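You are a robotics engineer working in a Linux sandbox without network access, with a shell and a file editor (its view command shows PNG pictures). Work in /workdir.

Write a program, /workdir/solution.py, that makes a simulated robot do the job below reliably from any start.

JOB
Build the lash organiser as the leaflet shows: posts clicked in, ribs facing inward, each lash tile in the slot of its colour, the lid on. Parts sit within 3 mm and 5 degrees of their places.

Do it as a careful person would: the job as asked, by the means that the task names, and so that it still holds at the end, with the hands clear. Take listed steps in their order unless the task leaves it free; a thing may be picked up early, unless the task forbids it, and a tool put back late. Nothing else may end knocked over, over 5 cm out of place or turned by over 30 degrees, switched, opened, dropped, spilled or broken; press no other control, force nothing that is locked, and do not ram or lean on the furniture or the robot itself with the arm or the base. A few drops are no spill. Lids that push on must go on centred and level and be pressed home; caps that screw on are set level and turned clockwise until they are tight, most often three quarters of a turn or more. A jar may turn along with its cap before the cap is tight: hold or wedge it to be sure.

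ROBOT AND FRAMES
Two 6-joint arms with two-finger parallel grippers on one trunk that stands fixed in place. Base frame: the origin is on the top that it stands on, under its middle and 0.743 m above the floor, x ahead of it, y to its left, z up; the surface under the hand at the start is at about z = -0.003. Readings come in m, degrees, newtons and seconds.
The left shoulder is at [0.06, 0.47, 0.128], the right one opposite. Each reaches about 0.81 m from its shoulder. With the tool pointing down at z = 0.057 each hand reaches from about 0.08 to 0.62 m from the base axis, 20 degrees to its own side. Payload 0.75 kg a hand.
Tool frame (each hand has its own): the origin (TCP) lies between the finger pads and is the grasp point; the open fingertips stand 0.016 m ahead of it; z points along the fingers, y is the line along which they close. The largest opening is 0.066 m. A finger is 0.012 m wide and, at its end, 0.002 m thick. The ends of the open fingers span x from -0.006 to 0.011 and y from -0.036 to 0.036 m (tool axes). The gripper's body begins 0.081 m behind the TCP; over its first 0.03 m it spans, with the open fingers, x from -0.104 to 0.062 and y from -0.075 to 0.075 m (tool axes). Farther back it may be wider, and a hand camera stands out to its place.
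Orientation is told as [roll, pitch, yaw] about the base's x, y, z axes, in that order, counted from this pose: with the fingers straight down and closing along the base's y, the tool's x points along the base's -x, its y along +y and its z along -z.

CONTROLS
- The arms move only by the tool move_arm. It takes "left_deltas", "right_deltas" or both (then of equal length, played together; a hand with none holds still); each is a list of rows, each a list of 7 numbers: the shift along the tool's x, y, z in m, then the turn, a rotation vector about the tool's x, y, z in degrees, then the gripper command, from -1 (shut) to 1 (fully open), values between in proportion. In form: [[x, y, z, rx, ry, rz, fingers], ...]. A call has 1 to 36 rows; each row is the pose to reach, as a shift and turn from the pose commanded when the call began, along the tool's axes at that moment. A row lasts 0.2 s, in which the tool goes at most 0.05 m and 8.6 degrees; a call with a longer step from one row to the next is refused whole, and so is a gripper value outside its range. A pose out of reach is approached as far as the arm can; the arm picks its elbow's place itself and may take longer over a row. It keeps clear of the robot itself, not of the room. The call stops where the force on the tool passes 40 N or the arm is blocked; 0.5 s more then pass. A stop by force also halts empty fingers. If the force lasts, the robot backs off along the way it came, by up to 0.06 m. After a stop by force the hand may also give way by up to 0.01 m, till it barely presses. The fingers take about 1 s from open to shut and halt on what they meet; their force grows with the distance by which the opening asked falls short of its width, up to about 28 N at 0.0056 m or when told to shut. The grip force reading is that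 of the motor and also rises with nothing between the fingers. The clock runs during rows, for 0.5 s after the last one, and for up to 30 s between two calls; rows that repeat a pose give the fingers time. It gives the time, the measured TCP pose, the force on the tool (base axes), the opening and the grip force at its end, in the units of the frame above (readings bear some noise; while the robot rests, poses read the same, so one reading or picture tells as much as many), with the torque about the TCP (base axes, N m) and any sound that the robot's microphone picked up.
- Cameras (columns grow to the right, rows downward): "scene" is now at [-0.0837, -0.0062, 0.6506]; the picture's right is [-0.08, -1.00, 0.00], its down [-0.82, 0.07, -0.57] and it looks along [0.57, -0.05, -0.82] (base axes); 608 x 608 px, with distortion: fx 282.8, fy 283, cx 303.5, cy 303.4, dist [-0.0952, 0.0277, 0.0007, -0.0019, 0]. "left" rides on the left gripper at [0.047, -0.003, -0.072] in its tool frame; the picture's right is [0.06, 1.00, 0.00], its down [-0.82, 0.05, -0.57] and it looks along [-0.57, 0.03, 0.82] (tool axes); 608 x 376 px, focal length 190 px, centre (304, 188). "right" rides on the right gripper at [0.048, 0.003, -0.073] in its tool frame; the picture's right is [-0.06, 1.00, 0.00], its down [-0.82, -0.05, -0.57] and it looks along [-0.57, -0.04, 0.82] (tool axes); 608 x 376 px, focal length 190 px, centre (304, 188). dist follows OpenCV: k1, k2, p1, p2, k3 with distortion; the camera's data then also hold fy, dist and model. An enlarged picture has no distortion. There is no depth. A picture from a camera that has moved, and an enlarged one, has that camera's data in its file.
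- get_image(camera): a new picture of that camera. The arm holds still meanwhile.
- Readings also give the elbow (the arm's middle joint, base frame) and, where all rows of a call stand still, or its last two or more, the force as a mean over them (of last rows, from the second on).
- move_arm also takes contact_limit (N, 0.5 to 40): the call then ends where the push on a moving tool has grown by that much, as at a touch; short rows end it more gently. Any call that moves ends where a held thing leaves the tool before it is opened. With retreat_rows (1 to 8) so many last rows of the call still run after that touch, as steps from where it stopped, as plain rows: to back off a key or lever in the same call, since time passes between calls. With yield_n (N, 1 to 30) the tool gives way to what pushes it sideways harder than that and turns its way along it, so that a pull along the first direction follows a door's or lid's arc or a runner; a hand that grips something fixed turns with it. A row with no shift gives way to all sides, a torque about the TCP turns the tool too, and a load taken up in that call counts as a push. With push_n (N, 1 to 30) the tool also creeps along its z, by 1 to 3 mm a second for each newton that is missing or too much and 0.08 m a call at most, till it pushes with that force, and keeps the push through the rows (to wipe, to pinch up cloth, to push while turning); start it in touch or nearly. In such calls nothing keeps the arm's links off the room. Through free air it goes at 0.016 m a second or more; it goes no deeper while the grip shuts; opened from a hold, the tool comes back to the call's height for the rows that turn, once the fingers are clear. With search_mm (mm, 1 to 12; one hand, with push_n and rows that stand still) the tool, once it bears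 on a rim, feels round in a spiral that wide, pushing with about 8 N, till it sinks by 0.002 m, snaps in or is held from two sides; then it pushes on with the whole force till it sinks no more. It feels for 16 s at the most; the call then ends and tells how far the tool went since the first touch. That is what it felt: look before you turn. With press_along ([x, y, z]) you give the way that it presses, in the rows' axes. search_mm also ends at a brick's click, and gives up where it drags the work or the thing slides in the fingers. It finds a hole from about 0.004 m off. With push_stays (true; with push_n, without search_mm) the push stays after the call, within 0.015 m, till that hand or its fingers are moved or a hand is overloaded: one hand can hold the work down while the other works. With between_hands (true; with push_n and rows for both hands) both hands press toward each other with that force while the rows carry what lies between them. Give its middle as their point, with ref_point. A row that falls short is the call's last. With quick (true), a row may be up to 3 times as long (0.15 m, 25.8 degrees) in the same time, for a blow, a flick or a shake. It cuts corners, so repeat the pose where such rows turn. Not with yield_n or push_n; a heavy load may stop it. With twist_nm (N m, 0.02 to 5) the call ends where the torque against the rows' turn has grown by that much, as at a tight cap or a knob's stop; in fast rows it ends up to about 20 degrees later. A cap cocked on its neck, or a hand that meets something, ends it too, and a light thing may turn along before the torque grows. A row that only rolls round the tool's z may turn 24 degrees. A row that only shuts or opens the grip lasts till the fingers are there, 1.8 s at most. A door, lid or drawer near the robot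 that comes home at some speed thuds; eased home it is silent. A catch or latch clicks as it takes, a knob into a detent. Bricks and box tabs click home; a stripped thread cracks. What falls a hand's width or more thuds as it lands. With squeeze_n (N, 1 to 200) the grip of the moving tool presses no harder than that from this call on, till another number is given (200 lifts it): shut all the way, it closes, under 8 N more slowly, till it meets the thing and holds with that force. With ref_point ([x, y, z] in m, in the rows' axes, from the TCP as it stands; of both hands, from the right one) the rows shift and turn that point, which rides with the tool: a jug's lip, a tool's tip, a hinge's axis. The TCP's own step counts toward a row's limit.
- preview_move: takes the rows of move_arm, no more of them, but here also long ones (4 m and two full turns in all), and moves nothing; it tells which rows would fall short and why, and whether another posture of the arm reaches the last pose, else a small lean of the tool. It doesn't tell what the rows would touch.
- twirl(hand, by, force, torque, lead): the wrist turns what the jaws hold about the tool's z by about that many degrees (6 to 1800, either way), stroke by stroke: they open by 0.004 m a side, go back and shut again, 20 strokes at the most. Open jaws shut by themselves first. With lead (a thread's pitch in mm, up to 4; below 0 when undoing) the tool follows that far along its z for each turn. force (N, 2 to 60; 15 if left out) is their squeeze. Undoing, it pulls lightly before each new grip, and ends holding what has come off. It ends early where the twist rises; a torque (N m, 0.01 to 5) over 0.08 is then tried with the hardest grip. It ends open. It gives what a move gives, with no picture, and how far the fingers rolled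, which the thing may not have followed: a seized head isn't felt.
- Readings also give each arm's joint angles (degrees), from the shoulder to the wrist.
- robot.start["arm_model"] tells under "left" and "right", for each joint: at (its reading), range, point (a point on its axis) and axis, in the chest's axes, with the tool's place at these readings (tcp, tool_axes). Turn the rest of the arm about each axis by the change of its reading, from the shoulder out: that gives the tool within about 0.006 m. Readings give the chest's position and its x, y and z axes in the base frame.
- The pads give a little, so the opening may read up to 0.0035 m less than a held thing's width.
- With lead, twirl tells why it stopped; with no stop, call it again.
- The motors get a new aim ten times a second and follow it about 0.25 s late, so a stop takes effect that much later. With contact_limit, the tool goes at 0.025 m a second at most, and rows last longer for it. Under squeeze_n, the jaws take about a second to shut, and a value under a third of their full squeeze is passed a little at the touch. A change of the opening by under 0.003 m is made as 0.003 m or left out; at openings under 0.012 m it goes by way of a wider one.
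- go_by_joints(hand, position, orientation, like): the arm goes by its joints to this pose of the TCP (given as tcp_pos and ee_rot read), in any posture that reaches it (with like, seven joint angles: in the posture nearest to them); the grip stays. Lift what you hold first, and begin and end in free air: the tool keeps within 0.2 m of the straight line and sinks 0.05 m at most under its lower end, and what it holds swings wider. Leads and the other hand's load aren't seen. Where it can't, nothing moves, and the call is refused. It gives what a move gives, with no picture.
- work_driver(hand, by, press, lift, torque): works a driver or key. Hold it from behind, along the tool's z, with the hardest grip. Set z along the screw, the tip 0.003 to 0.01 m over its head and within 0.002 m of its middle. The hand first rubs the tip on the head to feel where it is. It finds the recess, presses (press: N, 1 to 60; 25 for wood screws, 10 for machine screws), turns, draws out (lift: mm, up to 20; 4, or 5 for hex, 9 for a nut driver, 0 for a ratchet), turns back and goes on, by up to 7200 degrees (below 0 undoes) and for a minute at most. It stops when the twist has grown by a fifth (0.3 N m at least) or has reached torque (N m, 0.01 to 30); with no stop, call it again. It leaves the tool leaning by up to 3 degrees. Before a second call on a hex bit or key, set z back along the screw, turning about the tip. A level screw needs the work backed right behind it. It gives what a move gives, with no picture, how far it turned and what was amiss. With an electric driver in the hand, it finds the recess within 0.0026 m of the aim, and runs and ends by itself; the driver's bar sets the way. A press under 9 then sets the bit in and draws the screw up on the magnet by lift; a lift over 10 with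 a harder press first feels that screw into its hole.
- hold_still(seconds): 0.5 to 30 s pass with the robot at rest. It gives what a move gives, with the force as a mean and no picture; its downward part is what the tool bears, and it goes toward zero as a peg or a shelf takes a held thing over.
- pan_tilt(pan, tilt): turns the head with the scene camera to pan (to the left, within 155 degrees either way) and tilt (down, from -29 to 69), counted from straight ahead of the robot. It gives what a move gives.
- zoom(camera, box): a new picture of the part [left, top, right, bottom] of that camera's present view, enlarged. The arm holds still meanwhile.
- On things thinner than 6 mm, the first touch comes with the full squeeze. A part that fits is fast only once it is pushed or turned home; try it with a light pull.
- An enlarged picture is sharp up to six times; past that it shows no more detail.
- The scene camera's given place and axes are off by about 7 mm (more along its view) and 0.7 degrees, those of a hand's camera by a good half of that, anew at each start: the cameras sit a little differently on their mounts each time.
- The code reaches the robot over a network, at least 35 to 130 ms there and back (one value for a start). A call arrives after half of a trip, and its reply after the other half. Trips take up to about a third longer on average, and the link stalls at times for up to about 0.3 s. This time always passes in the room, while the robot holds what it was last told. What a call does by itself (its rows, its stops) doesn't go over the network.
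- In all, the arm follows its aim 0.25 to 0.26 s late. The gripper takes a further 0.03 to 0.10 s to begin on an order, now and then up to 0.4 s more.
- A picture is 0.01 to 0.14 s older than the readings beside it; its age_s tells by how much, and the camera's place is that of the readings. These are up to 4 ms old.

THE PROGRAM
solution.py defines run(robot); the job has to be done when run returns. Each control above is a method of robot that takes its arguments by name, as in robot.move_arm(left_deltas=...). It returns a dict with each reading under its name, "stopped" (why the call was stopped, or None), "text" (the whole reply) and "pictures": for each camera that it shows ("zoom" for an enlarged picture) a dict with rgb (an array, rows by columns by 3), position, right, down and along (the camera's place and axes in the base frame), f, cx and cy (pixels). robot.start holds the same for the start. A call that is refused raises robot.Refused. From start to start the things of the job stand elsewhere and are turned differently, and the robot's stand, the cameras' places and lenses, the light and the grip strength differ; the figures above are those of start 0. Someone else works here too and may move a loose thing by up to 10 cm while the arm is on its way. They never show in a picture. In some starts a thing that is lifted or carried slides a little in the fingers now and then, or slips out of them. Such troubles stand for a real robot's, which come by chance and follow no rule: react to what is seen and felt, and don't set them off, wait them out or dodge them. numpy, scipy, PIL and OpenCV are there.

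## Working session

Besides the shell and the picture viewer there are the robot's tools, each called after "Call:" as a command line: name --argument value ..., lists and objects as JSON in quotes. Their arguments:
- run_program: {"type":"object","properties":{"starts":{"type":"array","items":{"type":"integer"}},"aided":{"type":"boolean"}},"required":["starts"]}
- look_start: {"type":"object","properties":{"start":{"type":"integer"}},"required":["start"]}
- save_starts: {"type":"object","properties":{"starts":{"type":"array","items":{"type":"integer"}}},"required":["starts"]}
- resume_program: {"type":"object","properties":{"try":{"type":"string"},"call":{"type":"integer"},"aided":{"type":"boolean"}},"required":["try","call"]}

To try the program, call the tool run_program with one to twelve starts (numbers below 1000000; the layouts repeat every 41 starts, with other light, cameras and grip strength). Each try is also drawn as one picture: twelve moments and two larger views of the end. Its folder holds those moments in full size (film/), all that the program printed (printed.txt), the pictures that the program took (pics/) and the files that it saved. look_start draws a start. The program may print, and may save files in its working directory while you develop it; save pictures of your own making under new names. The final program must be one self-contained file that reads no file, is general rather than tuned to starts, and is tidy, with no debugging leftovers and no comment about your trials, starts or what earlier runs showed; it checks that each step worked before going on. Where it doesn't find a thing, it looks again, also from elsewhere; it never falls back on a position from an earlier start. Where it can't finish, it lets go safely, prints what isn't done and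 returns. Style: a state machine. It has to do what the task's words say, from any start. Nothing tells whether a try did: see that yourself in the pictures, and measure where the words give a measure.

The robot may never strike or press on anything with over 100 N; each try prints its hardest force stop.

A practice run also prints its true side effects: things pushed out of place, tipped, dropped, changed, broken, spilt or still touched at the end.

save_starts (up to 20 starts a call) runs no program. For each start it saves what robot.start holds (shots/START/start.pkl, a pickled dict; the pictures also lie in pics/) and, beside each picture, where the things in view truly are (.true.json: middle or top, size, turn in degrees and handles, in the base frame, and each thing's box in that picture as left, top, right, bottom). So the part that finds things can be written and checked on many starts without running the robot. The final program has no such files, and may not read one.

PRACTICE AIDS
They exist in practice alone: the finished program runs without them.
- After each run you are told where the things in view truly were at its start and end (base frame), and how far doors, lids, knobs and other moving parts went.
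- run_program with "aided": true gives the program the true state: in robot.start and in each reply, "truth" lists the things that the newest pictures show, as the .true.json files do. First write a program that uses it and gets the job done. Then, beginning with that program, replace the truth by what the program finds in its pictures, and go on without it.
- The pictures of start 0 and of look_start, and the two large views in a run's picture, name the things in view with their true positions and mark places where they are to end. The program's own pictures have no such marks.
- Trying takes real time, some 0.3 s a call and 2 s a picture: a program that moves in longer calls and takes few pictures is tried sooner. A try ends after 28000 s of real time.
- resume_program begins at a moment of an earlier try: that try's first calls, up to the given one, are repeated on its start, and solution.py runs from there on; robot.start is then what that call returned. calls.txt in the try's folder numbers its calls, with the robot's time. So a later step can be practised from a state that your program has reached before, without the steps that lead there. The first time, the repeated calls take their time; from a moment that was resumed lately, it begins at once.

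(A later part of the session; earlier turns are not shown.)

View /workdir/v/a.jpg

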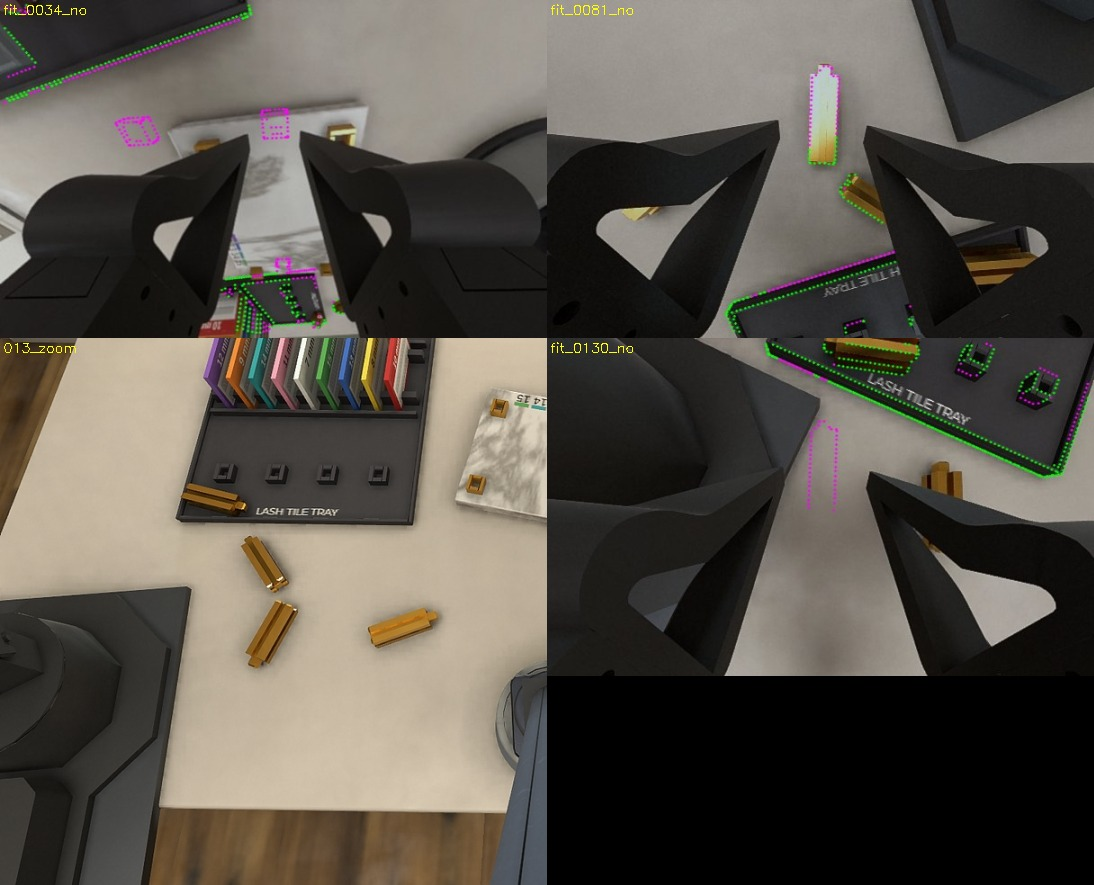

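```bash
cd /workdir && python3 - <<'E'
import glob,re,numpy as np
np.set_printoptions(precision=1,suppress=True,linewidth=200)
A=lambda s:np.array(s.split(),float)
G={};PO={};SE={}
for f in sorted(glob.glob('runs/013_*/dev.txt')):
    name=None;out=[];st=None;sl=[];prev=None
    for l in open(f):
        m=re.match(r'\[\d+\] (\w+) ?(.*)',l)
        if m and m[1] not in('SOUND','STOPPED'): st=m[1]
        if m and m[1]=='pick': name=m[2].split(' at ')[0]; name='tile' if 'tile' in name else name; prev=None
        if ' press ' in l and name in('post','lid'):
            F=np.array(eval(l.split(' F ')[1])); out.append(name[0]+l.split()[2][0]+'%.0f'%F[:,2].max())
        if '  grip' in l and st=='pick': G.setdefault(name,[]).append(A(l.split('[')[2].strip(']\n')))
        if 'poise' in l: PO.setdefault((st,name),[]).append(int(l.split()[3]))
        if ' seen' in l and st=='push_down': SE.setdefault(name,[]).append(A(l.split('[')[2].split(']')[0]))
        if ' seen' in l:
            h=A(l.split('[')[3].split(']')[0])
            if np.abs(h[:3]).max()>3.5 and prev is None: sl.append(l.split()[0]); prev=1
    print(f[9:16],out,'slides',len(sl))
for k,v in G.items(): v=np.array(v); print(k,'grip',v.mean(0),v.std(0),v.min(0),v.max(0))
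for k,v in PO.items(): print(k,np.percentile(v,[50,90,100]),end='; ')
for k,v in SE.items(): print('\n',k,np.percentile(np.abs(v),50,axis=0),np.abs(v).max(0),end='')
E
echo; ./lg 013_start4 650 700 'carry|fit' | cut -c1-150; ls runs/013_start4/fit_04[0-2]*
```

```text
start0/ ['pT16', 'pT23', 'pT24', 'pT25'] slides 1
start1/ ['pT16', 'pT20', 'pT22', 'pT17'] slides 0
start10 ['pT16', 'pT22', 'pT15', 'pT18', 'lF20'] slides 3
start2/ ['pT22', 'pT17', 'pT22', 'pT20', 'lF20'] slides 0
start4/ ['pT18', 'pT15', 'pT19', 'pT22', 'lF20'] slides 2
start5/ ['pT11', 'pT21', 'pT20', 'pT16'] slides 0
start6/ ['pT12', 'pT20', 'pT21', 'pT24', 'lF19'] slides 1
start7/ [] slides 0
start8/ ['pT11', 'pT12', 'pT20', 'pT18', 'lF19'] slides 4
start9/ ['pT13', 'pT13', 'pT16', 'pT15'] slides 3
post grip [0.  0.1 0.1] [0.6 1.  0.7] [-1.4 -2.  -1.8] [1.8 2.  1.4]
side panel grip [-0.  -0.  -0.1] [0.6 0.5 0.8] [-1.1 -0.9 -1.9] [0.9 1.2 2. ]
end panel grip [-0.1  0.1 -0.1] [0.4 0.6 0.5] [-0.8 -1.3 -1. ] [0.8 1.  0.5]
tile grip [-0.1 -0.1 -0.1] [1.1 0.6 1. ] [-3.2 -1.3 -3.9] [2.5 0.9 2.1]
lid grip [ 0.1 -0.2  0.6] [0.4 0.7 0.5] [-0.5 -0.8  0.2] [0.7 1.1 1.6]
('drag', None) [1. 2. 3.]; ('pick', 'post') [1. 2. 3.]; ('enter', 'post') [ 2.   5.5 12. ]; ('pick', 'side panel') [1. 1. 2.]; ('enter', 'side panel') [2.  4.2 5. ]; ('pick', 'end panel') [1. 2. 2.]; ('enter', 'end panel') [ 2.  6. 15.]; ('pick', 'tile') [1. 4. 8.]; ('enter', 'tile') [ 2.  8. 11.]; ('pick', 'lid') [1.  1.6 2. ]; ('enter', 'lid') [3.  5.2 6. ]; 
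 side panel [0.5 0.3 0.1 0.2 0.1 0.2] [0.8 0.9 1.2 0.5 0.2 0.3]
 end panel [0.5 0.4 8.7 0.3 0.2 0.2] [ 1.   1.2 16.2  0.7  1.2  0.5]
 tile [1.  0.6 0.2 0.1 0.2 0.2] [2.  1.6 1.  0.8 0.8 0.5]
 lid [0.6 0.4 1.2 0.1 0.  0.1] [1.  0.5 1.2 0.1 0.1 0.3]
[657] poise calls 2 above 6.0 [0.5 0.0 6.2]
[658] dip [0.9 0.2 1.0] F [0.5 -0.6 3.1]
[660] grip 13.3 [-0.2 -0.6 0.2]
[665] seen [-0.1 -2.7 29.3 0.1 0.3 -0.0] inhand [-0.7 -0.0 -1.1 -0.5 0.3 0.0] open 13.3
[665] enter 
[669] poise calls 3 above 2.4 [-1.1 1.0 13.7 0.5 -1.7 0.1]
[670] dip [-1.8 1.1 7.3 0.1 -1.0 0.1] F [-0.3 -1.6 1.8]
[671] dip [1.0 0.7 0.7 -0.4 -1.4 -0.1] F [-0.2 1.3 4.1]
[675] seen [0.6 0.1 0.8 -0.6 -0.7 -0.1] inhand [-0.7 -0.0 -1.1 -0.5 0.9 -0.0] open 13.3
[675] push_down 
[682] press False calls 6 [-0.5 -0.2 -1.3 0.1 0.3 -0.0] F [[-0.5, 3.1, -2.3], [0.0, -2.4, 4.3], [0.8, 1.9, 11.3], [0.7, -1.6, 14.2], [-0.1, -3.9, 17.3
[685] seen [-0.6 -0.4 -1.2 -0.0 -0. -0.0] inhand [-0.8 -0.0 -1.0 -0.4 0.5 -0.0] open 13.3
[685] release 
[687] choose done 18 foot [247.9 -49.1 13.2 ] 34.1 t=1705 cpu=59
[687] finish 
runs/013_start4/fit_0401_ok.jpg
runs/013_start4/fit_0410_ok.jpg
runs/013_start4/fit_0414_ok.jpg
runs/013_start4/fit_0428_ok.jpg
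```

```bash
cd /workdir && wc -l src/* && cat src/00_head.py src/10_shapes.py src/20_vision.py
```

```text
  105 src/00_head.py
  204 src/10_shapes.py
  269 src/20_vision.py
  269 src/30_arm.py
  113 src/40_parts.py
  187 src/50_bench.py
  162 src/60_plans.py
  340 src/70_job.py
 1649 total
"""Builds the lash organiser: posts, side panels, end panels, lash tiles, lid.

The arms are soft and their readings are off by millimetres and degrees, so every grip and
every fit is steered by sight: solid models of the parts are fitted to the edges in the
pictures, and each fit also teaches a model of the arm's error.
"""
import functools
import itertools
from dataclasses import dataclass

import cv2
import numpy as np
from scipy import ndimage
from scipy.optimize import linear_sum_assignment
from scipy.spatial import ConvexHull
from scipy.spatial.transform import Rotation

MM = 0.001
DEG = np.pi / 180
UP = np.array([0.0, 0.0, 1.0])


class Setback(Exception):
    """A step did not work out and may be tried again."""


# ---------------------------------------------------------------- poses

DOWNWARD = np.diag([-1.0, 1.0, -1.0, 1.0])


def pose(rotation, position):
    T = np.eye(4)
    T[:3, :3], T[:3, 3] = rotation, position
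    return T


def shift(x=0.0, y=0.0, z=0.0):
    return pose(np.eye(3), (x, y, z))


def twist(v):
    """The pose given by a shift and a rotation vector."""
    return pose(cv2.Rodrigues(np.array(v[3:], float))[0], v[:3])


def untwist(T):
    return np.r_[T[:3, 3], Rotation.from_matrix(T[:3, :3]).as_rotvec()]


def turn(x=0.0, y=0.0, z=0.0):
    return twist((0, 0, 0, x, y, z))


def inverse(T):
    return pose(T[:3, :3].T, -T[:3, :3].T @ T[:3, 3])


def apply(T, points):
    return np.asarray(points, float) @ T[:3, :3].T + T[:3, 3]


def yaw_of(T):
    return np.arctan2(T[1, 0], T[0, 0])


def wrap(angle, period=2 * np.pi):
    return (angle + period / 2) % period - period / 2


def norm(v):
    return np.linalg.norm(v, axis=-1)


def unit(v):
    return v / np.maximum(norm(v), 1e-12)[..., None]


def adjoint(T):
    """Turns a small twist in the frame T into the same twist in T's parent frame."""
    R = T[:3, :3]
    return np.block([[R, np.cross(T[:3, 3], R.T).T], [np.zeros((3, 3)), R]])


def spread(mm, degrees):
    """Covariance of a small twist, from its deviations along and about the three axes."""
    return np.diag(np.r_[np.ones(3) * mm * MM, np.ones(3) * degrees * DEG] ** 2)


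def about(point, covariance):
    """The covariance of a twist whose turns are about that point rather than the origin."""
    return adjoint(shift(*point)) @ covariance @ adjoint(shift(*point)).T


def eased(count):
    """Shares of a way, up to 1, in steps that are shorter at both ends."""
    steps = np.minimum(np.minimum(np.arange(1, count + 1), np.arange(count, 0, -1) - 0.4), 3)
    return np.cumsum(steps) / steps.sum()


def camera_pose(picture):
    u, _, vt = np.linalg.svd(np.c_[picture["right"], picture["down"], picture["along"]])
    return pose(u @ vt, picture["position"])


# ---------------------------------------------------------------- solid models (mm)

COLOURS = ["white", "yellow", "orange", "red", "pink", "purple", "blue", "teal", "green"]

# What each material looks like against the table's grey:
# hue and its half width (degrees), least and most saturation, least and most brightness.
LOOKS = {
    "nothing": (0, 180, -1, 2, -1, 9), "robot": (0, 180, -1, 2, -1, 9),
    "finger": (0, 180, -1, 0.4, -1, 0.6), "tray": (0, 180, -1, 0.4, -1, 0.62),
    "marble": (0, 180, -1, 0.2, 0.5, 9), "glass": (0, 180, -1, 0.45, -1, 9),
    "gold": (38, 20, 0.42, 2, -1, 9), "panel": (316, 48, 0.06, 0.6, 0.15, 9),
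    "white": (0, 180, -1, 0.2, 0.45, 9), "yellow": (52, 12, 0.4, 2, 0.15, 9),
    "orange": (24, 11, 0.4, 2, 0.15, 9), "red": (356, 14, 0.5, 2, 0.12, 9),
    "pink": (330, 20, 0.15, 0.6, 0.2, 9), "purple": (268, 22, 0.3, 2, 0.12, 9),
    "blue": (221, 17, 0.35, 2, 0.12, 9), "teal": (187, 18, 0.35, 2, 0.12, 9),
    "green": (122, 30, 0.3, 2, 0.12, 9),
}
MATERIALS = list(LOOKS)
NOTHING, ROBOT, FINGER, GLASS = map(MATERIALS.index, ("nothing", "robot", "finger", "glass"))


def box(material, x, y, z):
    return material, list(itertools.product(x, y, z))


def tapered(material, *levels):
    """A convex solid through rectangles (x range, y range, z)."""
    return material, [p for x, y, z in levels for p in itertools.product(x, y, [z])]


def span(half, middle=0.0):
    return middle - half, middle + half


def moved(solids, x=0.0, y=0.0, z=0.0, yaw=0.0):
    return [(material, apply(shift(x, y, z) @ turn(z=yaw), corners)) for material, corners in solids]


def fourfold(solid):
    return [moved([solid], yaw=k * np.pi / 2)[0] for k in range(4)]


class Shape:
    """A union of convex solids, with points strung along their edges."""

    FACES, STEP = 14, 0.7 * MM

    def __init__(self, solids, roughness=0.35):
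        self.roughness = roughness * MM
        self.material = np.array([MATERIALS.index(material) for material, _ in solids])
        self.corners = [np.array(corners, float) * MM for _, corners in solids]
        self.bounds = np.array([list(itertools.product(*zip(c.min(0), c.max(0)))) for c in self.corners])
        self.planes = np.tile([0.0, 0.0, 0.0, -1.0], (len(solids), self.FACES, 1))
        edges, made_of = [], []
        for planes, corners, (material, _) in zip(self.planes, self.corners, solids):
            faces = np.unique(np.round(ConvexHull(corners).equations, 7), axis=0)[:self.FACES]
            planes[:len(faces)] = faces
            on = np.abs(corners @ faces[:, :3].T + faces[:, 3]) < 1e-6
            edges += [corners[[i, j]] for i, j in itertools.combinations(range(len(corners)), 2)
                      if (on[i] & on[j]).sum() >= 2]
            made_of += [material] * (len(edges) - len(made_of))
        edges = np.array(edges)
        self.outline = np.vstack([np.linspace(a, b, 2 + int(norm(b - a) / (5 * MM))) for a, b in edges])
        self.centre, self.half = (edges.max((0, 1)) + edges.min((0, 1))) / 2, np.ptp(edges, axis=(0, 1)) / 2
        starts, ways = edges[:, 0], edges[:, 1] - edges[:, 0]
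        pieces = np.maximum((norm(ways) / self.STEP).astype(int), 1) * ~np.isin(made_of, ("marble", "robot"))
        edge = np.repeat(np.arange(len(pieces)), pieces)
        self.steps = ways[edge] / pieces[edge, None]
        self.points = starts[edge] + self.steps * (np.concatenate([np.arange(n) for n in pieces]) + 0.5)[:, None]
        self.glassy = np.array(made_of)[edge] == "glass"

    def distance(self, points):
        """Rough least distance of the points from the shape, up to 2 cm; negative if one is inside."""
        points = points[np.all(np.abs(points - self.centre) < self.half + 0.02, axis=1)]
        faces = self.planes.reshape(-1, 4)
        heights = (points @ faces[:, :3].T + faces[:, 3]).reshape(len(points), *self.planes.shape[:2])
        return heights.max(2).min(initial=0.02)


def separation(ones, others):
    """Rough distance, up to 2 cm, between two sets of solids (pose and shape)."""
    least = 0.02
    for (A, one), (B, other) in itertools.product(ones, others):
        T = inverse(A) @ B
        if np.all(np.abs(apply(T, other.centre) - one.centre) < one.half + np.abs(T[:3, :3]) @ other.half + 0.02):
            least = min(least, one.distance(apply(T, other.outline)), other.distance(apply(inverse(T), one.outline)))
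    return least


def socket(material):
    return fourfold(tapered(material, ((4.5, 8.5), span(8.5), 0), ((4.5, 8.5), span(8.5), 7.5),
                            ((5.45, 8.5), span(8.5), 10)))


def panel(half_length):
    return [box("panel", span(half_length), span(2), (11, 42)), box("panel", span(half_length - 5.5), span(2), (0, 12))]


def rib(start, end):
    return tapered("panel", ((start, end), (0, 6.5), 0.01), ((start, end), (0, 6.5), 39.5),
                   ((start + 1.45, end - 1.45), (0, 6.5), 42))


def finger(side):
    """The origin is on the pad, level with the tool's."""
    return [tapered("finger", ((-1.7, 8.2), (-0.08 * side, 1.85 * side), 16),
                    ((-26.2, 21.9), (6.84 * side, 31.8 * side), -52)),
            box("robot", (4, 26), (6.5 * side, 27 * side), (-59, -39)),
            box("robot", (-29, 19), (7.5 * side, 31 * side), (-81, -52))]


CORNERS = [(102, 50), (-102, 50), (-102, -50), (102, -50)]
TRAY = [box("tray", span(139), span(126), (-6, 0))] + [
    box("tray", x, y, (-6, 5)) for side in (-1, 1)
    for x, y in ((span(2, 137 * side), span(126)), (span(139), span(2, 124 * side)))]

FOOT = Shape([box("marble", span(122), (-83, 67), (-16, 0))]
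             + [solid for corner in CORNERS for solid in moved(socket("gold"), *corner)]
             + [box(colour, span(8.3, 20 * k - 80), (-65.8, -61.2), (-1, 0.1))
                for k, colour in enumerate(COLOURS) if colour != "white"])
POST = Shape(fourfold(tapered("gold", ((2.57, 9), (2.57, 9), 0), ((2.57, 9), (2.57, 9), 55.1),
                              ((3.9, 8.3), (3.9, 8.3), 58)))
             + [tapered("gold", (span(2.75), span(2.75), -9), (span(4), span(4), -7.3), (span(4), span(4), 58))])
SIDE = Shape(panel(97.4) + [rib(max(x + 3.1, -91), min(x + 16.9, 91)) for x in range(-100, 100, 20)])
END = Shape(panel(45.4))
TILES = {colour + " tile": Shape([box(colour, span(47), span(2.55), (0, 64))]) for colour in COLOURS}
LID = Shape([box("gold", span(19.5), span(6.5), (20.5, 35.5)), box("robot", span(5), span(5), (12, 20.5)),
             box("glass", span(115), span(63), (0, 12))], roughness=0.45)
TILE_TRAY = Shape(TRAY + [box("tray", span(8.5, -81), span(8.5, y), (0, 10)) for y in (-84, -28, 28, 84)]
                  + [box("tray", span(2, x), span(118), (0, 8)) for x in (-3, 99)]
                  + [box("tray", span(5, x), span(118), (0, 12)) for x in (18, 78)], roughness=2)
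PANEL_TRAY = Shape(TRAY + [box("tray", span(9, x + 2.5), span(71), (0, 10)) for x in (-23, -67)]
                   + [box("tray", span(6, -107), span(30, y), (0, 10)) for y in (-58, 58)], roughness=2)
GRIPPER = Shape([box("robot", (-30, 30), span(75), (-125, -81)), box("robot", (25, 64), span(24), (-112, -70)),
                 box("robot", (-104, -25), span(26), (-140, -88)), box("robot", span(36), span(38), (-230, -120))])
FOREARM = Shape([box("robot", span(52), span(52), (-40, 345))])
SURROUNDINGS = Shape([box("robot", (-200, 60), span(55), (-20, 700)), box("robot", (590, 900), span(700), (-20, 300))]
                     + [box("robot", x, span(half, y), (-20, top)) for y in (-470, 470)
                        for x, half, top in (((-140, 165), 105, 12), ((-120, 135), 75, 170))])
FINGERS = {side: Shape(finger(side)) for side in (-1, 1)}


def hand_at(T, opening):
    """The solids of a gripper with its tool at this pose."""
    return [(T, GRIPPER)] + [(T @ shift(y=side * opening / 2), FINGERS[side]) for side in (-1, 1)]


# ---------------------------------------------------------------- frames and what is known of them

class Frame:
    """A pose that hangs on a parent; with a shape it is a body."""

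    def __init__(self, T, parent=None, shape=None, name=""):
        self.T, self.parent, self.shape, self.name = T, parent, shape, name

    @property
    def world(self):
        return self.T if self.parent is None else self.parent.world @ self.T

    def hangs_on(self, *frames):
        return self in frames or self.parent is not None and self.parent.hangs_on(*frames)


class Belief:
    """The joint covariance of the frames' errors, each a small twist in its own axes."""

    def __init__(self, doubts=()):
        self.slots, self.covariance = {}, np.zeros((0, 0))
        for frame, doubt in doubts:
            self.doubt(frame, doubt)

    def doubt(self, frame, covariance, keep=1.0):
        """Adds to the frame's covariance, keeping that share of its error so far."""
        if frame not in self.slots:
            self.slots[frame] = slice(len(self.covariance), len(self.covariance) + 6)
            self.covariance = np.pad(self.covariance, (0, 6))
        slot = self.slots[frame]
        self.covariance[slot] *= keep
        self.covariance[:, slot] *= keep
        self.covariance[slot, slot] += covariance
        return frame

    def place(self, frame, T, parent, covariance):
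        """Gives the frame a new pose and forgets the old one."""
        frame.T, frame.parent = T, parent
        self.doubt(frame, covariance, keep=0.0)

    def motion(self, frame):
        """The frame's twist in the base's axes for each error."""
        motion = np.zeros((6, len(self.covariance)))
        while frame is not None:
            if frame in self.slots:
                motion[:, self.slots[frame]] = adjoint(frame.world)
            frame = frame.parent
        return motion

    def rehang(self, frame, parent):
        """Hangs the frame on another parent where it is."""
        change = np.eye(len(self.covariance))
        change[self.slots[frame]] = adjoint(inverse(frame.world)) @ (self.motion(frame) - self.motion(parent))
        self.covariance = change @ self.covariance @ change.T
        frame.T, frame.parent = inverse(parent.world) @ frame.world, parent


# ---------------------------------------------------------------- seeing

def likeness(colour, material):
    """How well colours (relative to the table's) match the materials, from 0 to 1."""
    hsv = cv2.cvtColor(np.float32(colour).reshape(1, -1, 3), cv2.COLOR_RGB2HSV).reshape(np.shape(colour))
    hue, width, s_low, s_high, v_low, v_high = np.moveaxis(np.float32(list(LOOKS.values()))[material], -1, 0)
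    h, s, v = np.moveaxis(hsv, -1, 0)
    s = s - 0.025 / (v + 0.03)
    misses = [(np.abs(wrap(h - hue, 360)) - width) / 10, (s_low - s) / (0.3 * np.abs(s_low) + 0.02),
              (s - s_high) / 0.12, (v_low - v) / 0.12, (v - v_high) / 0.15]
    return np.clip(1 - np.max(misses, axis=0), 0, 1)


class View:
    """An undistorted picture and the frame of the camera that took it."""

    def __init__(self, picture, camera, grey):
        self.colour = picture["rgb"].astype(np.float32) / np.float32(grey)
        self.f, self.centre = picture["f"], np.array([picture["cx"], picture["cy"]]) - 0.5
        self.size = np.array(self.colour.shape[1::-1])
        self.camera, self.masks = camera, {}

    def pixels(self, local):
        return self.f * local[..., :2] / np.maximum(local[..., 2:], 1e-4) + self.centre

    def project(self, points):
        return self.pixels(apply(inverse(self.camera.world), points))

    def rays(self, pixels):
        return np.c_[(np.reshape(pixels, (-1, 2)) - self.centre) / self.f, np.ones(np.size(pixels) // 2)]

    def on_level(self, pixels, z):
        """Where the pixels' rays meet the level z."""
        T = self.camera.world
        rays = self.rays(pixels) @ T[:3, :3].T
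        return T[:3, 3] + rays * ((z - T[2, 3]) / np.minimum(rays[:, 2], -1e-3))[:, None]

    def inside(self, pixels, margin=0):
        return np.all((pixels >= margin) & (pixels <= self.size - 1 - margin), axis=-1)

    def sample(self, pixels, image=None):
        """Values of the picture at a grid of pixels."""
        return cv2.remap(self.colour if image is None else image, np.float32(pixels), None,
                         cv2.INTER_LINEAR, borderMode=cv2.BORDER_REPLICATE)

    def mask(self, material):
        if material not in self.masks:
            self.masks[material] = likeness(cv2.GaussianBlur(self.colour, (0, 0), 0.7), MATERIALS.index(material))
        return self.masks[material]

    def silhouette(self, bodies):
        """A picture that is 1 where the bodies' coloured solids are."""
        image = np.zeros(self.colour.shape[:2], np.float32)
        for body in bodies:
            for material, corners in zip(body.shape.material, body.shape.corners):
                if material >= MATERIALS.index("gold"):
                    outline = np.int32(np.clip(self.project(apply(body.world, corners)), -9999, 9999))
                    cv2.fillConvexPoly(image, cv2.convexHull(outline), 1.0)
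        return cv2.dilate(image, np.ones((3, 3)))

    def cast(self, pixels, bodies, sees_glass):
        """For each pixel the depth, body, material and face normal that the models predict."""
        rays = self.rays(pixels)
        depth, normal = np.full(len(rays), 9.0), np.zeros((len(rays), 3))
        owner, material = np.full(len(rays), -1), np.zeros(len(rays), int)
        to_camera = inverse(self.camera.world)
        for number, body in enumerate(bodies):
            T, shape = to_camera @ body.world, body.shape
            bounds = apply(T, shape.bounds)
            outline = self.pixels(bounds)
            low, high = outline.min(1), outline.max(1)
            solids = np.flatnonzero((bounds[..., 2].max(1) > 0) & np.all((high > 0) & (low < self.size), axis=1))
            u, v = pixels[:, :1], pixels[:, 1:]
            ray, solid = np.nonzero((u >= low[solids, 0]) & (u <= high[solids, 0])
                                    & (v >= low[solids, 1]) & (v <= high[solids, 1])
                                    & (sees_glass[:, None] | (shape.material[solids] != GLASS)))
            if not len(ray):
                continue
            solid = solids[solid]
            normals = shape.planes[..., :3] @ T[:3, :3].T
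            heights = normals @ T[:3, 3] - shape.planes[..., 3]
            slope = np.einsum("nkj,nj->nk", normals[solid], rays[ray]) + 1e-12
            reach = heights[solid] / slope
            entries = np.where(slope < 0, reach, -np.inf)
            face, entry = entries.argmax(1), entries.max(1)
            hits = np.flatnonzero((entry > 0.005) & (entry < np.where(slope > 0, reach, np.inf).min(1))
                                  & (entry < depth[ray]))
            hits = hits[np.argsort(-entry[hits])]
            depth[ray[hits]], owner[ray[hits]] = entry[hits], number
            material[ray[hits]] = shape.material[solid[hits]]
            normal[ray[hits]] = normals[solid[hits], face[hits]]
        return depth, owner, material, normal


class Edges:
    """Points on the visible model edges in one view, and the picture's edges beside them."""

    def __init__(self, view, bodies, tracked, spacing):
        self.view, self.bodies = view, bodies
        to_camera = inverse(view.camera.world)
        found = []
        for number, body in enumerate(bodies):
            if body not in tracked:
                continue
            T = to_camera @ body.world
            local = apply(T, body.shape.points)
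            index = np.flatnonzero((local[:, 2] > 0.02) & view.inside(view.pixels(local), 5))
            local = local[index]
            along = view.pixels(local + body.shape.steps[index] @ T[:3, :3].T) - view.pixels(local)
            kept = np.flatnonzero(np.diff(np.cumsum(np.r_[0, norm(along)]) // spacing))
            found.append(np.c_[local[kept], unit(along[kept]), np.full(len(kept), number), index[kept],
                               body.shape.glassy[index[kept]]])
        found = np.vstack(found)
        pixels, across = view.pixels(found[:, :3]), found[:, 4:2:-1] * [1, -1]
        offsets = np.array([-2.5, -0.1, 0.1, 2.5])
        probes = (pixels + offsets[:, None, None] * across).reshape(-1, 2)
        depth, owner, material, normal = (a.reshape(4, len(found), *a.shape[1:])
                                          for a in view.cast(probes, bodies, np.tile(found[:, 7] > 0, 4)))
        gap = (depth[1:3] - found[:, 2]) / (found[:, 2] / view.f + 0.05 * MM)
        own = (np.abs(gap) < 1.5) & (owner[1:3] == found[:, 5])
        alike = np.sum(normal[:-1] * normal[1:], axis=2)
        outline = material[1] != material[2]
        crease = ((alike[1] < 0.5) | (np.abs(depth[1] - depth[2]) > 8 * MM)) & (alike[0] > 0.98) & (alike[2] > 0.98)
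        crease &= material[1] != GLASS
        hidden = (material == ROBOT).any(0) | ((material[1:3] == FINGER) & ~own).any(0)
        kept = (own.any(0) & (gap.min(0) > -1.5) & (outline | crease) & ~hidden
                & (material[0] == material[1]) & (material[2] == material[3]))
        flip = ~own[0] | (own[1] & (material[2] > material[1]))
        self.local, self.pixels = found[kept, :3], pixels[kept]
        self.across = np.where(flip[:, None], -across, across)[kept]
        self.owner, self.index = found[kept, 5].astype(int), found[kept, 6].astype(int)
        self.inner = np.where(flip, material[2], material[1])[kept]
        self.outer = np.where(flip, material[1], material[2])[kept]

    def slopes(self, belief):
        """How far each point moves across its edge (pixels) for each error."""
        camera = self.view.camera
        push = np.c_[self.across, -np.sum(self.across * self.local[:, :2], 1) / self.local[:, 2]]
        push = (push * self.view.f / self.local[:, 2:]) @ camera.world[:3, :3].T
        push = np.c_[push, np.cross(apply(camera.world, self.local), push)]
        slopes = -push @ belief.motion(camera)
        for number in set(self.owner):
            slopes[self.owner == number] += push[self.owner == number] @ belief.motion(self.bodies[number])
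        return slopes

    def noise(self):
        """Deviation of each point (pixels), from the picture's grain and the model's roughness."""
        roughness = np.array([body.shape.roughness for body in self.bodies])[self.owner]
        return np.hypot(1.2, roughness * self.view.f / self.local[:, 2])

    def search(self, reach):
        """For each point and each offset across its edge: the nearest picture edge and its worth."""
        if not len(self.pixels):
            return np.zeros((2, 0, 2 * reach + 1))
        offsets = np.arange(-reach - 4, reach + 5)
        grid = self.pixels[:, None] + offsets[:, None] * self.across[:, None]
        along = self.across[:, None, ::-1] * [1, -1]
        profile = np.mean([self.view.sample(grid + k * along) for k in (-3, -1.5, 0, 1.5, 3)], axis=0)
        profile = ndimage.gaussian_filter1d(profile, 0.7, axis=1)
        change = (profile[:, 4:-2] - profile[:, 2:-4])
        light = change.mean(2)
        strength = np.sqrt(light ** 2 + 2 * np.sum((change - light[..., None]) ** 2, axis=2))
        before, here, after = strength[:, :-2], strength[:, 1:-1], strength[:, 2:]
        inner, outer = (profile[:, 1:-7] + profile[:, 2:-6]) / 2, (profile[:, 6:-2] + profile[:, 7:-1]) / 2
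        is_inner, stays_inner = likeness(inner, self.inner[:, None]), likeness(outer, self.inner[:, None])
        is_outer = likeness(outer, self.outer[:, None]) * (self.outer != NOTHING)[:, None]
        fits = np.where((self.inner == self.outer)[:, None], 0.5 * stays_inner,
                        np.maximum(1 - stays_inner, 0.5 * is_outer))
        fits[self.inner == GLASS] = 1
        contrast = here / (0.025 + 0.04 * profile[:, 4:-4].mean(2))
        worth = contrast ** 2 / (1 + contrast ** 2) * (0.1 + 0.9 * is_inner) * (0.1 + 0.9 * fits)
        peak = (here > before) & (here >= after) & self.view.inside(grid[:, 4:-4], 2)
        peak &= (worth > 0.12) & (here > 0.35 * ndimage.maximum_filter1d(here, 9, axis=1))
        place = offsets[4:-4] + 0.5 * (after - before) / np.maximum(2 * here - before - after, 1e-6)
        column = np.arange(2 * reach + 1)
        left = np.maximum.accumulate(np.where(peak, column, -999), axis=1)
        right = np.minimum.accumulate(np.where(peak, column, 999)[:, ::-1], axis=1)[:, ::-1]
        nearest = np.clip(np.where(column - left <= right - column, left, right), 0, 2 * reach)
        return np.array([np.take_along_axis(a * peak, nearest, axis=1) for a in (place, worth)])


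class Fit:
    """Moves the frames, within their covariance, till the models' edges meet the pictures'."""

    def __init__(self, views, bodies, tracked, belief, starts=60):
        self.belief, self.priors = belief, {frame: frame.T for frame in belief.slots}
        values, vectors = np.linalg.eigh(belief.covariance)
        self.root = (vectors * np.sqrt(np.abs(values)))[:, values > 1e-13]
        state = np.zeros(self.root.shape[1])
        for stage in range(4):
            self.edges = [Edges(view, bodies, tracked, 5 if stage else 9) for view in views]
            J = np.vstack([edges.slopes(belief) for edges in self.edges]) @ self.root
            self.noise = np.concatenate([edges.noise() for edges in self.edges])
            doubt = np.percentile(norm(J), 90) if len(J) and not stage else 0.0
            reach = int(min(8 + 3 * doubt, 110))
            self.places, self.worths = np.concatenate([edges.search(reach) for edges in self.edges], axis=1)
            ways, guesses = np.eye(len(state)), np.zeros((1, len(state)))
            if doubt > 1.2:
                ways = np.linalg.eigh(J.T @ J)[1][:, -12:]
                guesses = np.random.default_rng(0).normal(size=(starts, ways.shape[1]))
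                guesses *= np.linspace(0, 1.5, starts)[:, None] ** 0.5
            widths = np.geomspace(3 / stage, 0.9, 6) if stage else np.geomspace(max(0.7 * doubt, 3), 1.3, 14)
            step = ways @ self.settle(J @ ways, state @ ways, guesses, widths)
            state = state + step
            errors = self.root @ state
            for frame, slot in belief.slots.items():
                frame.T = self.priors[frame] @ twist(errors[slot])
            if stage and np.abs(J @ step).max(initial=0) < 1.5:
                break
        self.surprise = norm(state)

    def settle(self, J, state, guesses, widths):
        """Runs robust least squares from every guess and returns the step that ends best."""
        reach, rows = self.places.shape[1] // 2, np.arange(len(J))
        for width in widths:
            offset = guesses @ J.T
            column = np.clip(np.rint(offset).astype(int) + reach, 0, 2 * reach)
            miss, worth = self.places[rows, column] - offset, self.worths[rows, column]
            agreement = worth * np.exp(-0.5 * (miss / np.maximum(width, 0.6 * self.noise)) ** 2)
            weight = agreement / np.maximum(self.noise, 1.5 * width) ** 2
            hessian = (weight[:, None] * J.T) @ J + np.eye(len(state))
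            guesses = guesses + np.linalg.solve(hessian, ((weight * miss) @ J - state - guesses)[..., None])[..., 0]
        scores = agreement.sum(1) - np.sum((state + guesses) ** 2, axis=1)
        best = scores.argmax()
        self.score, self.hessian = scores[best], hessian[best]
        self.borne_out = (agreement[best] > 0.05) & (np.abs(miss[best]) < 1.1 * self.noise)
        return guesses[best]

    def support(self, *bodies):
        """The share of the bodies' visible edges that the pictures bear out."""
        weight = np.concatenate([np.array([not bodies or body in bodies for body in edges.bodies])[edges.owner]
                                 * np.where(edges.inner == edges.outer, 0.2, 1) for edges in self.edges])
        return weight @ self.borne_out / (weight.sum() + 4)

    def accept(self):
        self.belief.covariance = self.root @ np.linalg.solve(self.hessian, self.root.T)

    def undo(self):
        for frame, prior in self.priors.items():
            frame.T = prior


def likely_places(view, marks, region, level, known=(), count=4):
    """The level poses in the region at which the marks (material, weight, x, y, z in mm) match best."""
    cell = 3 * MM
    rim = int(max(np.hypot(x, y) for _, _, x, y, _ in marks) * MM / cell) + 2
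    xs, ys = (np.arange(low - rim * cell, high + rim * cell, cell) for low, high in region)
    unexplained = 1 - view.silhouette(known)
    masks = {material: cv2.GaussianBlur(view.mask(material) * unexplained, (0, 0), 1.5)
             for material in {mark[0] for mark in marks}}
    plans = {}
    for material, z in {(mark[0], mark[4]) for mark in marks}:
        pixels = view.project(np.stack(np.broadcast_arrays(xs[:, None], ys, level + z * MM), axis=2))
        plans[material, z] = view.sample(pixels, masks[material]) * view.inside(pixels)
    yaws = np.arange(0, 360, 4) * DEG
    scores = np.zeros((len(yaws), len(xs) - 2 * rim, len(ys) - 2 * rim), np.float32)
    for score, yaw in zip(scores, yaws):
        cells = rim + np.rint(apply(turn(z=yaw), [mark[2:] for mark in marks]) * MM / cell).astype(int)
        for (material, weight, _, _, z), (i, j, _) in zip(marks, cells):
            score += weight * plans[material, z][i:i + score.shape[0], j:j + score.shape[1]]
    scores /= sum(max(mark[1], 0) for mark in marks)
    places = []
    while len(places) < count and scores.max() > 0.3:
        k, i, j = np.unravel_index(scores.argmax(), scores.shape)
        places.append(shift(xs[i + rim], ys[j + rim], level) @ turn(z=yaws[k]))
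        scores[np.abs(wrap(yaws - yaws[k], np.pi)) < 0.7, max(i - 5, 0):i + 6, max(j - 5, 0):j + 6] = 0
    return places
```

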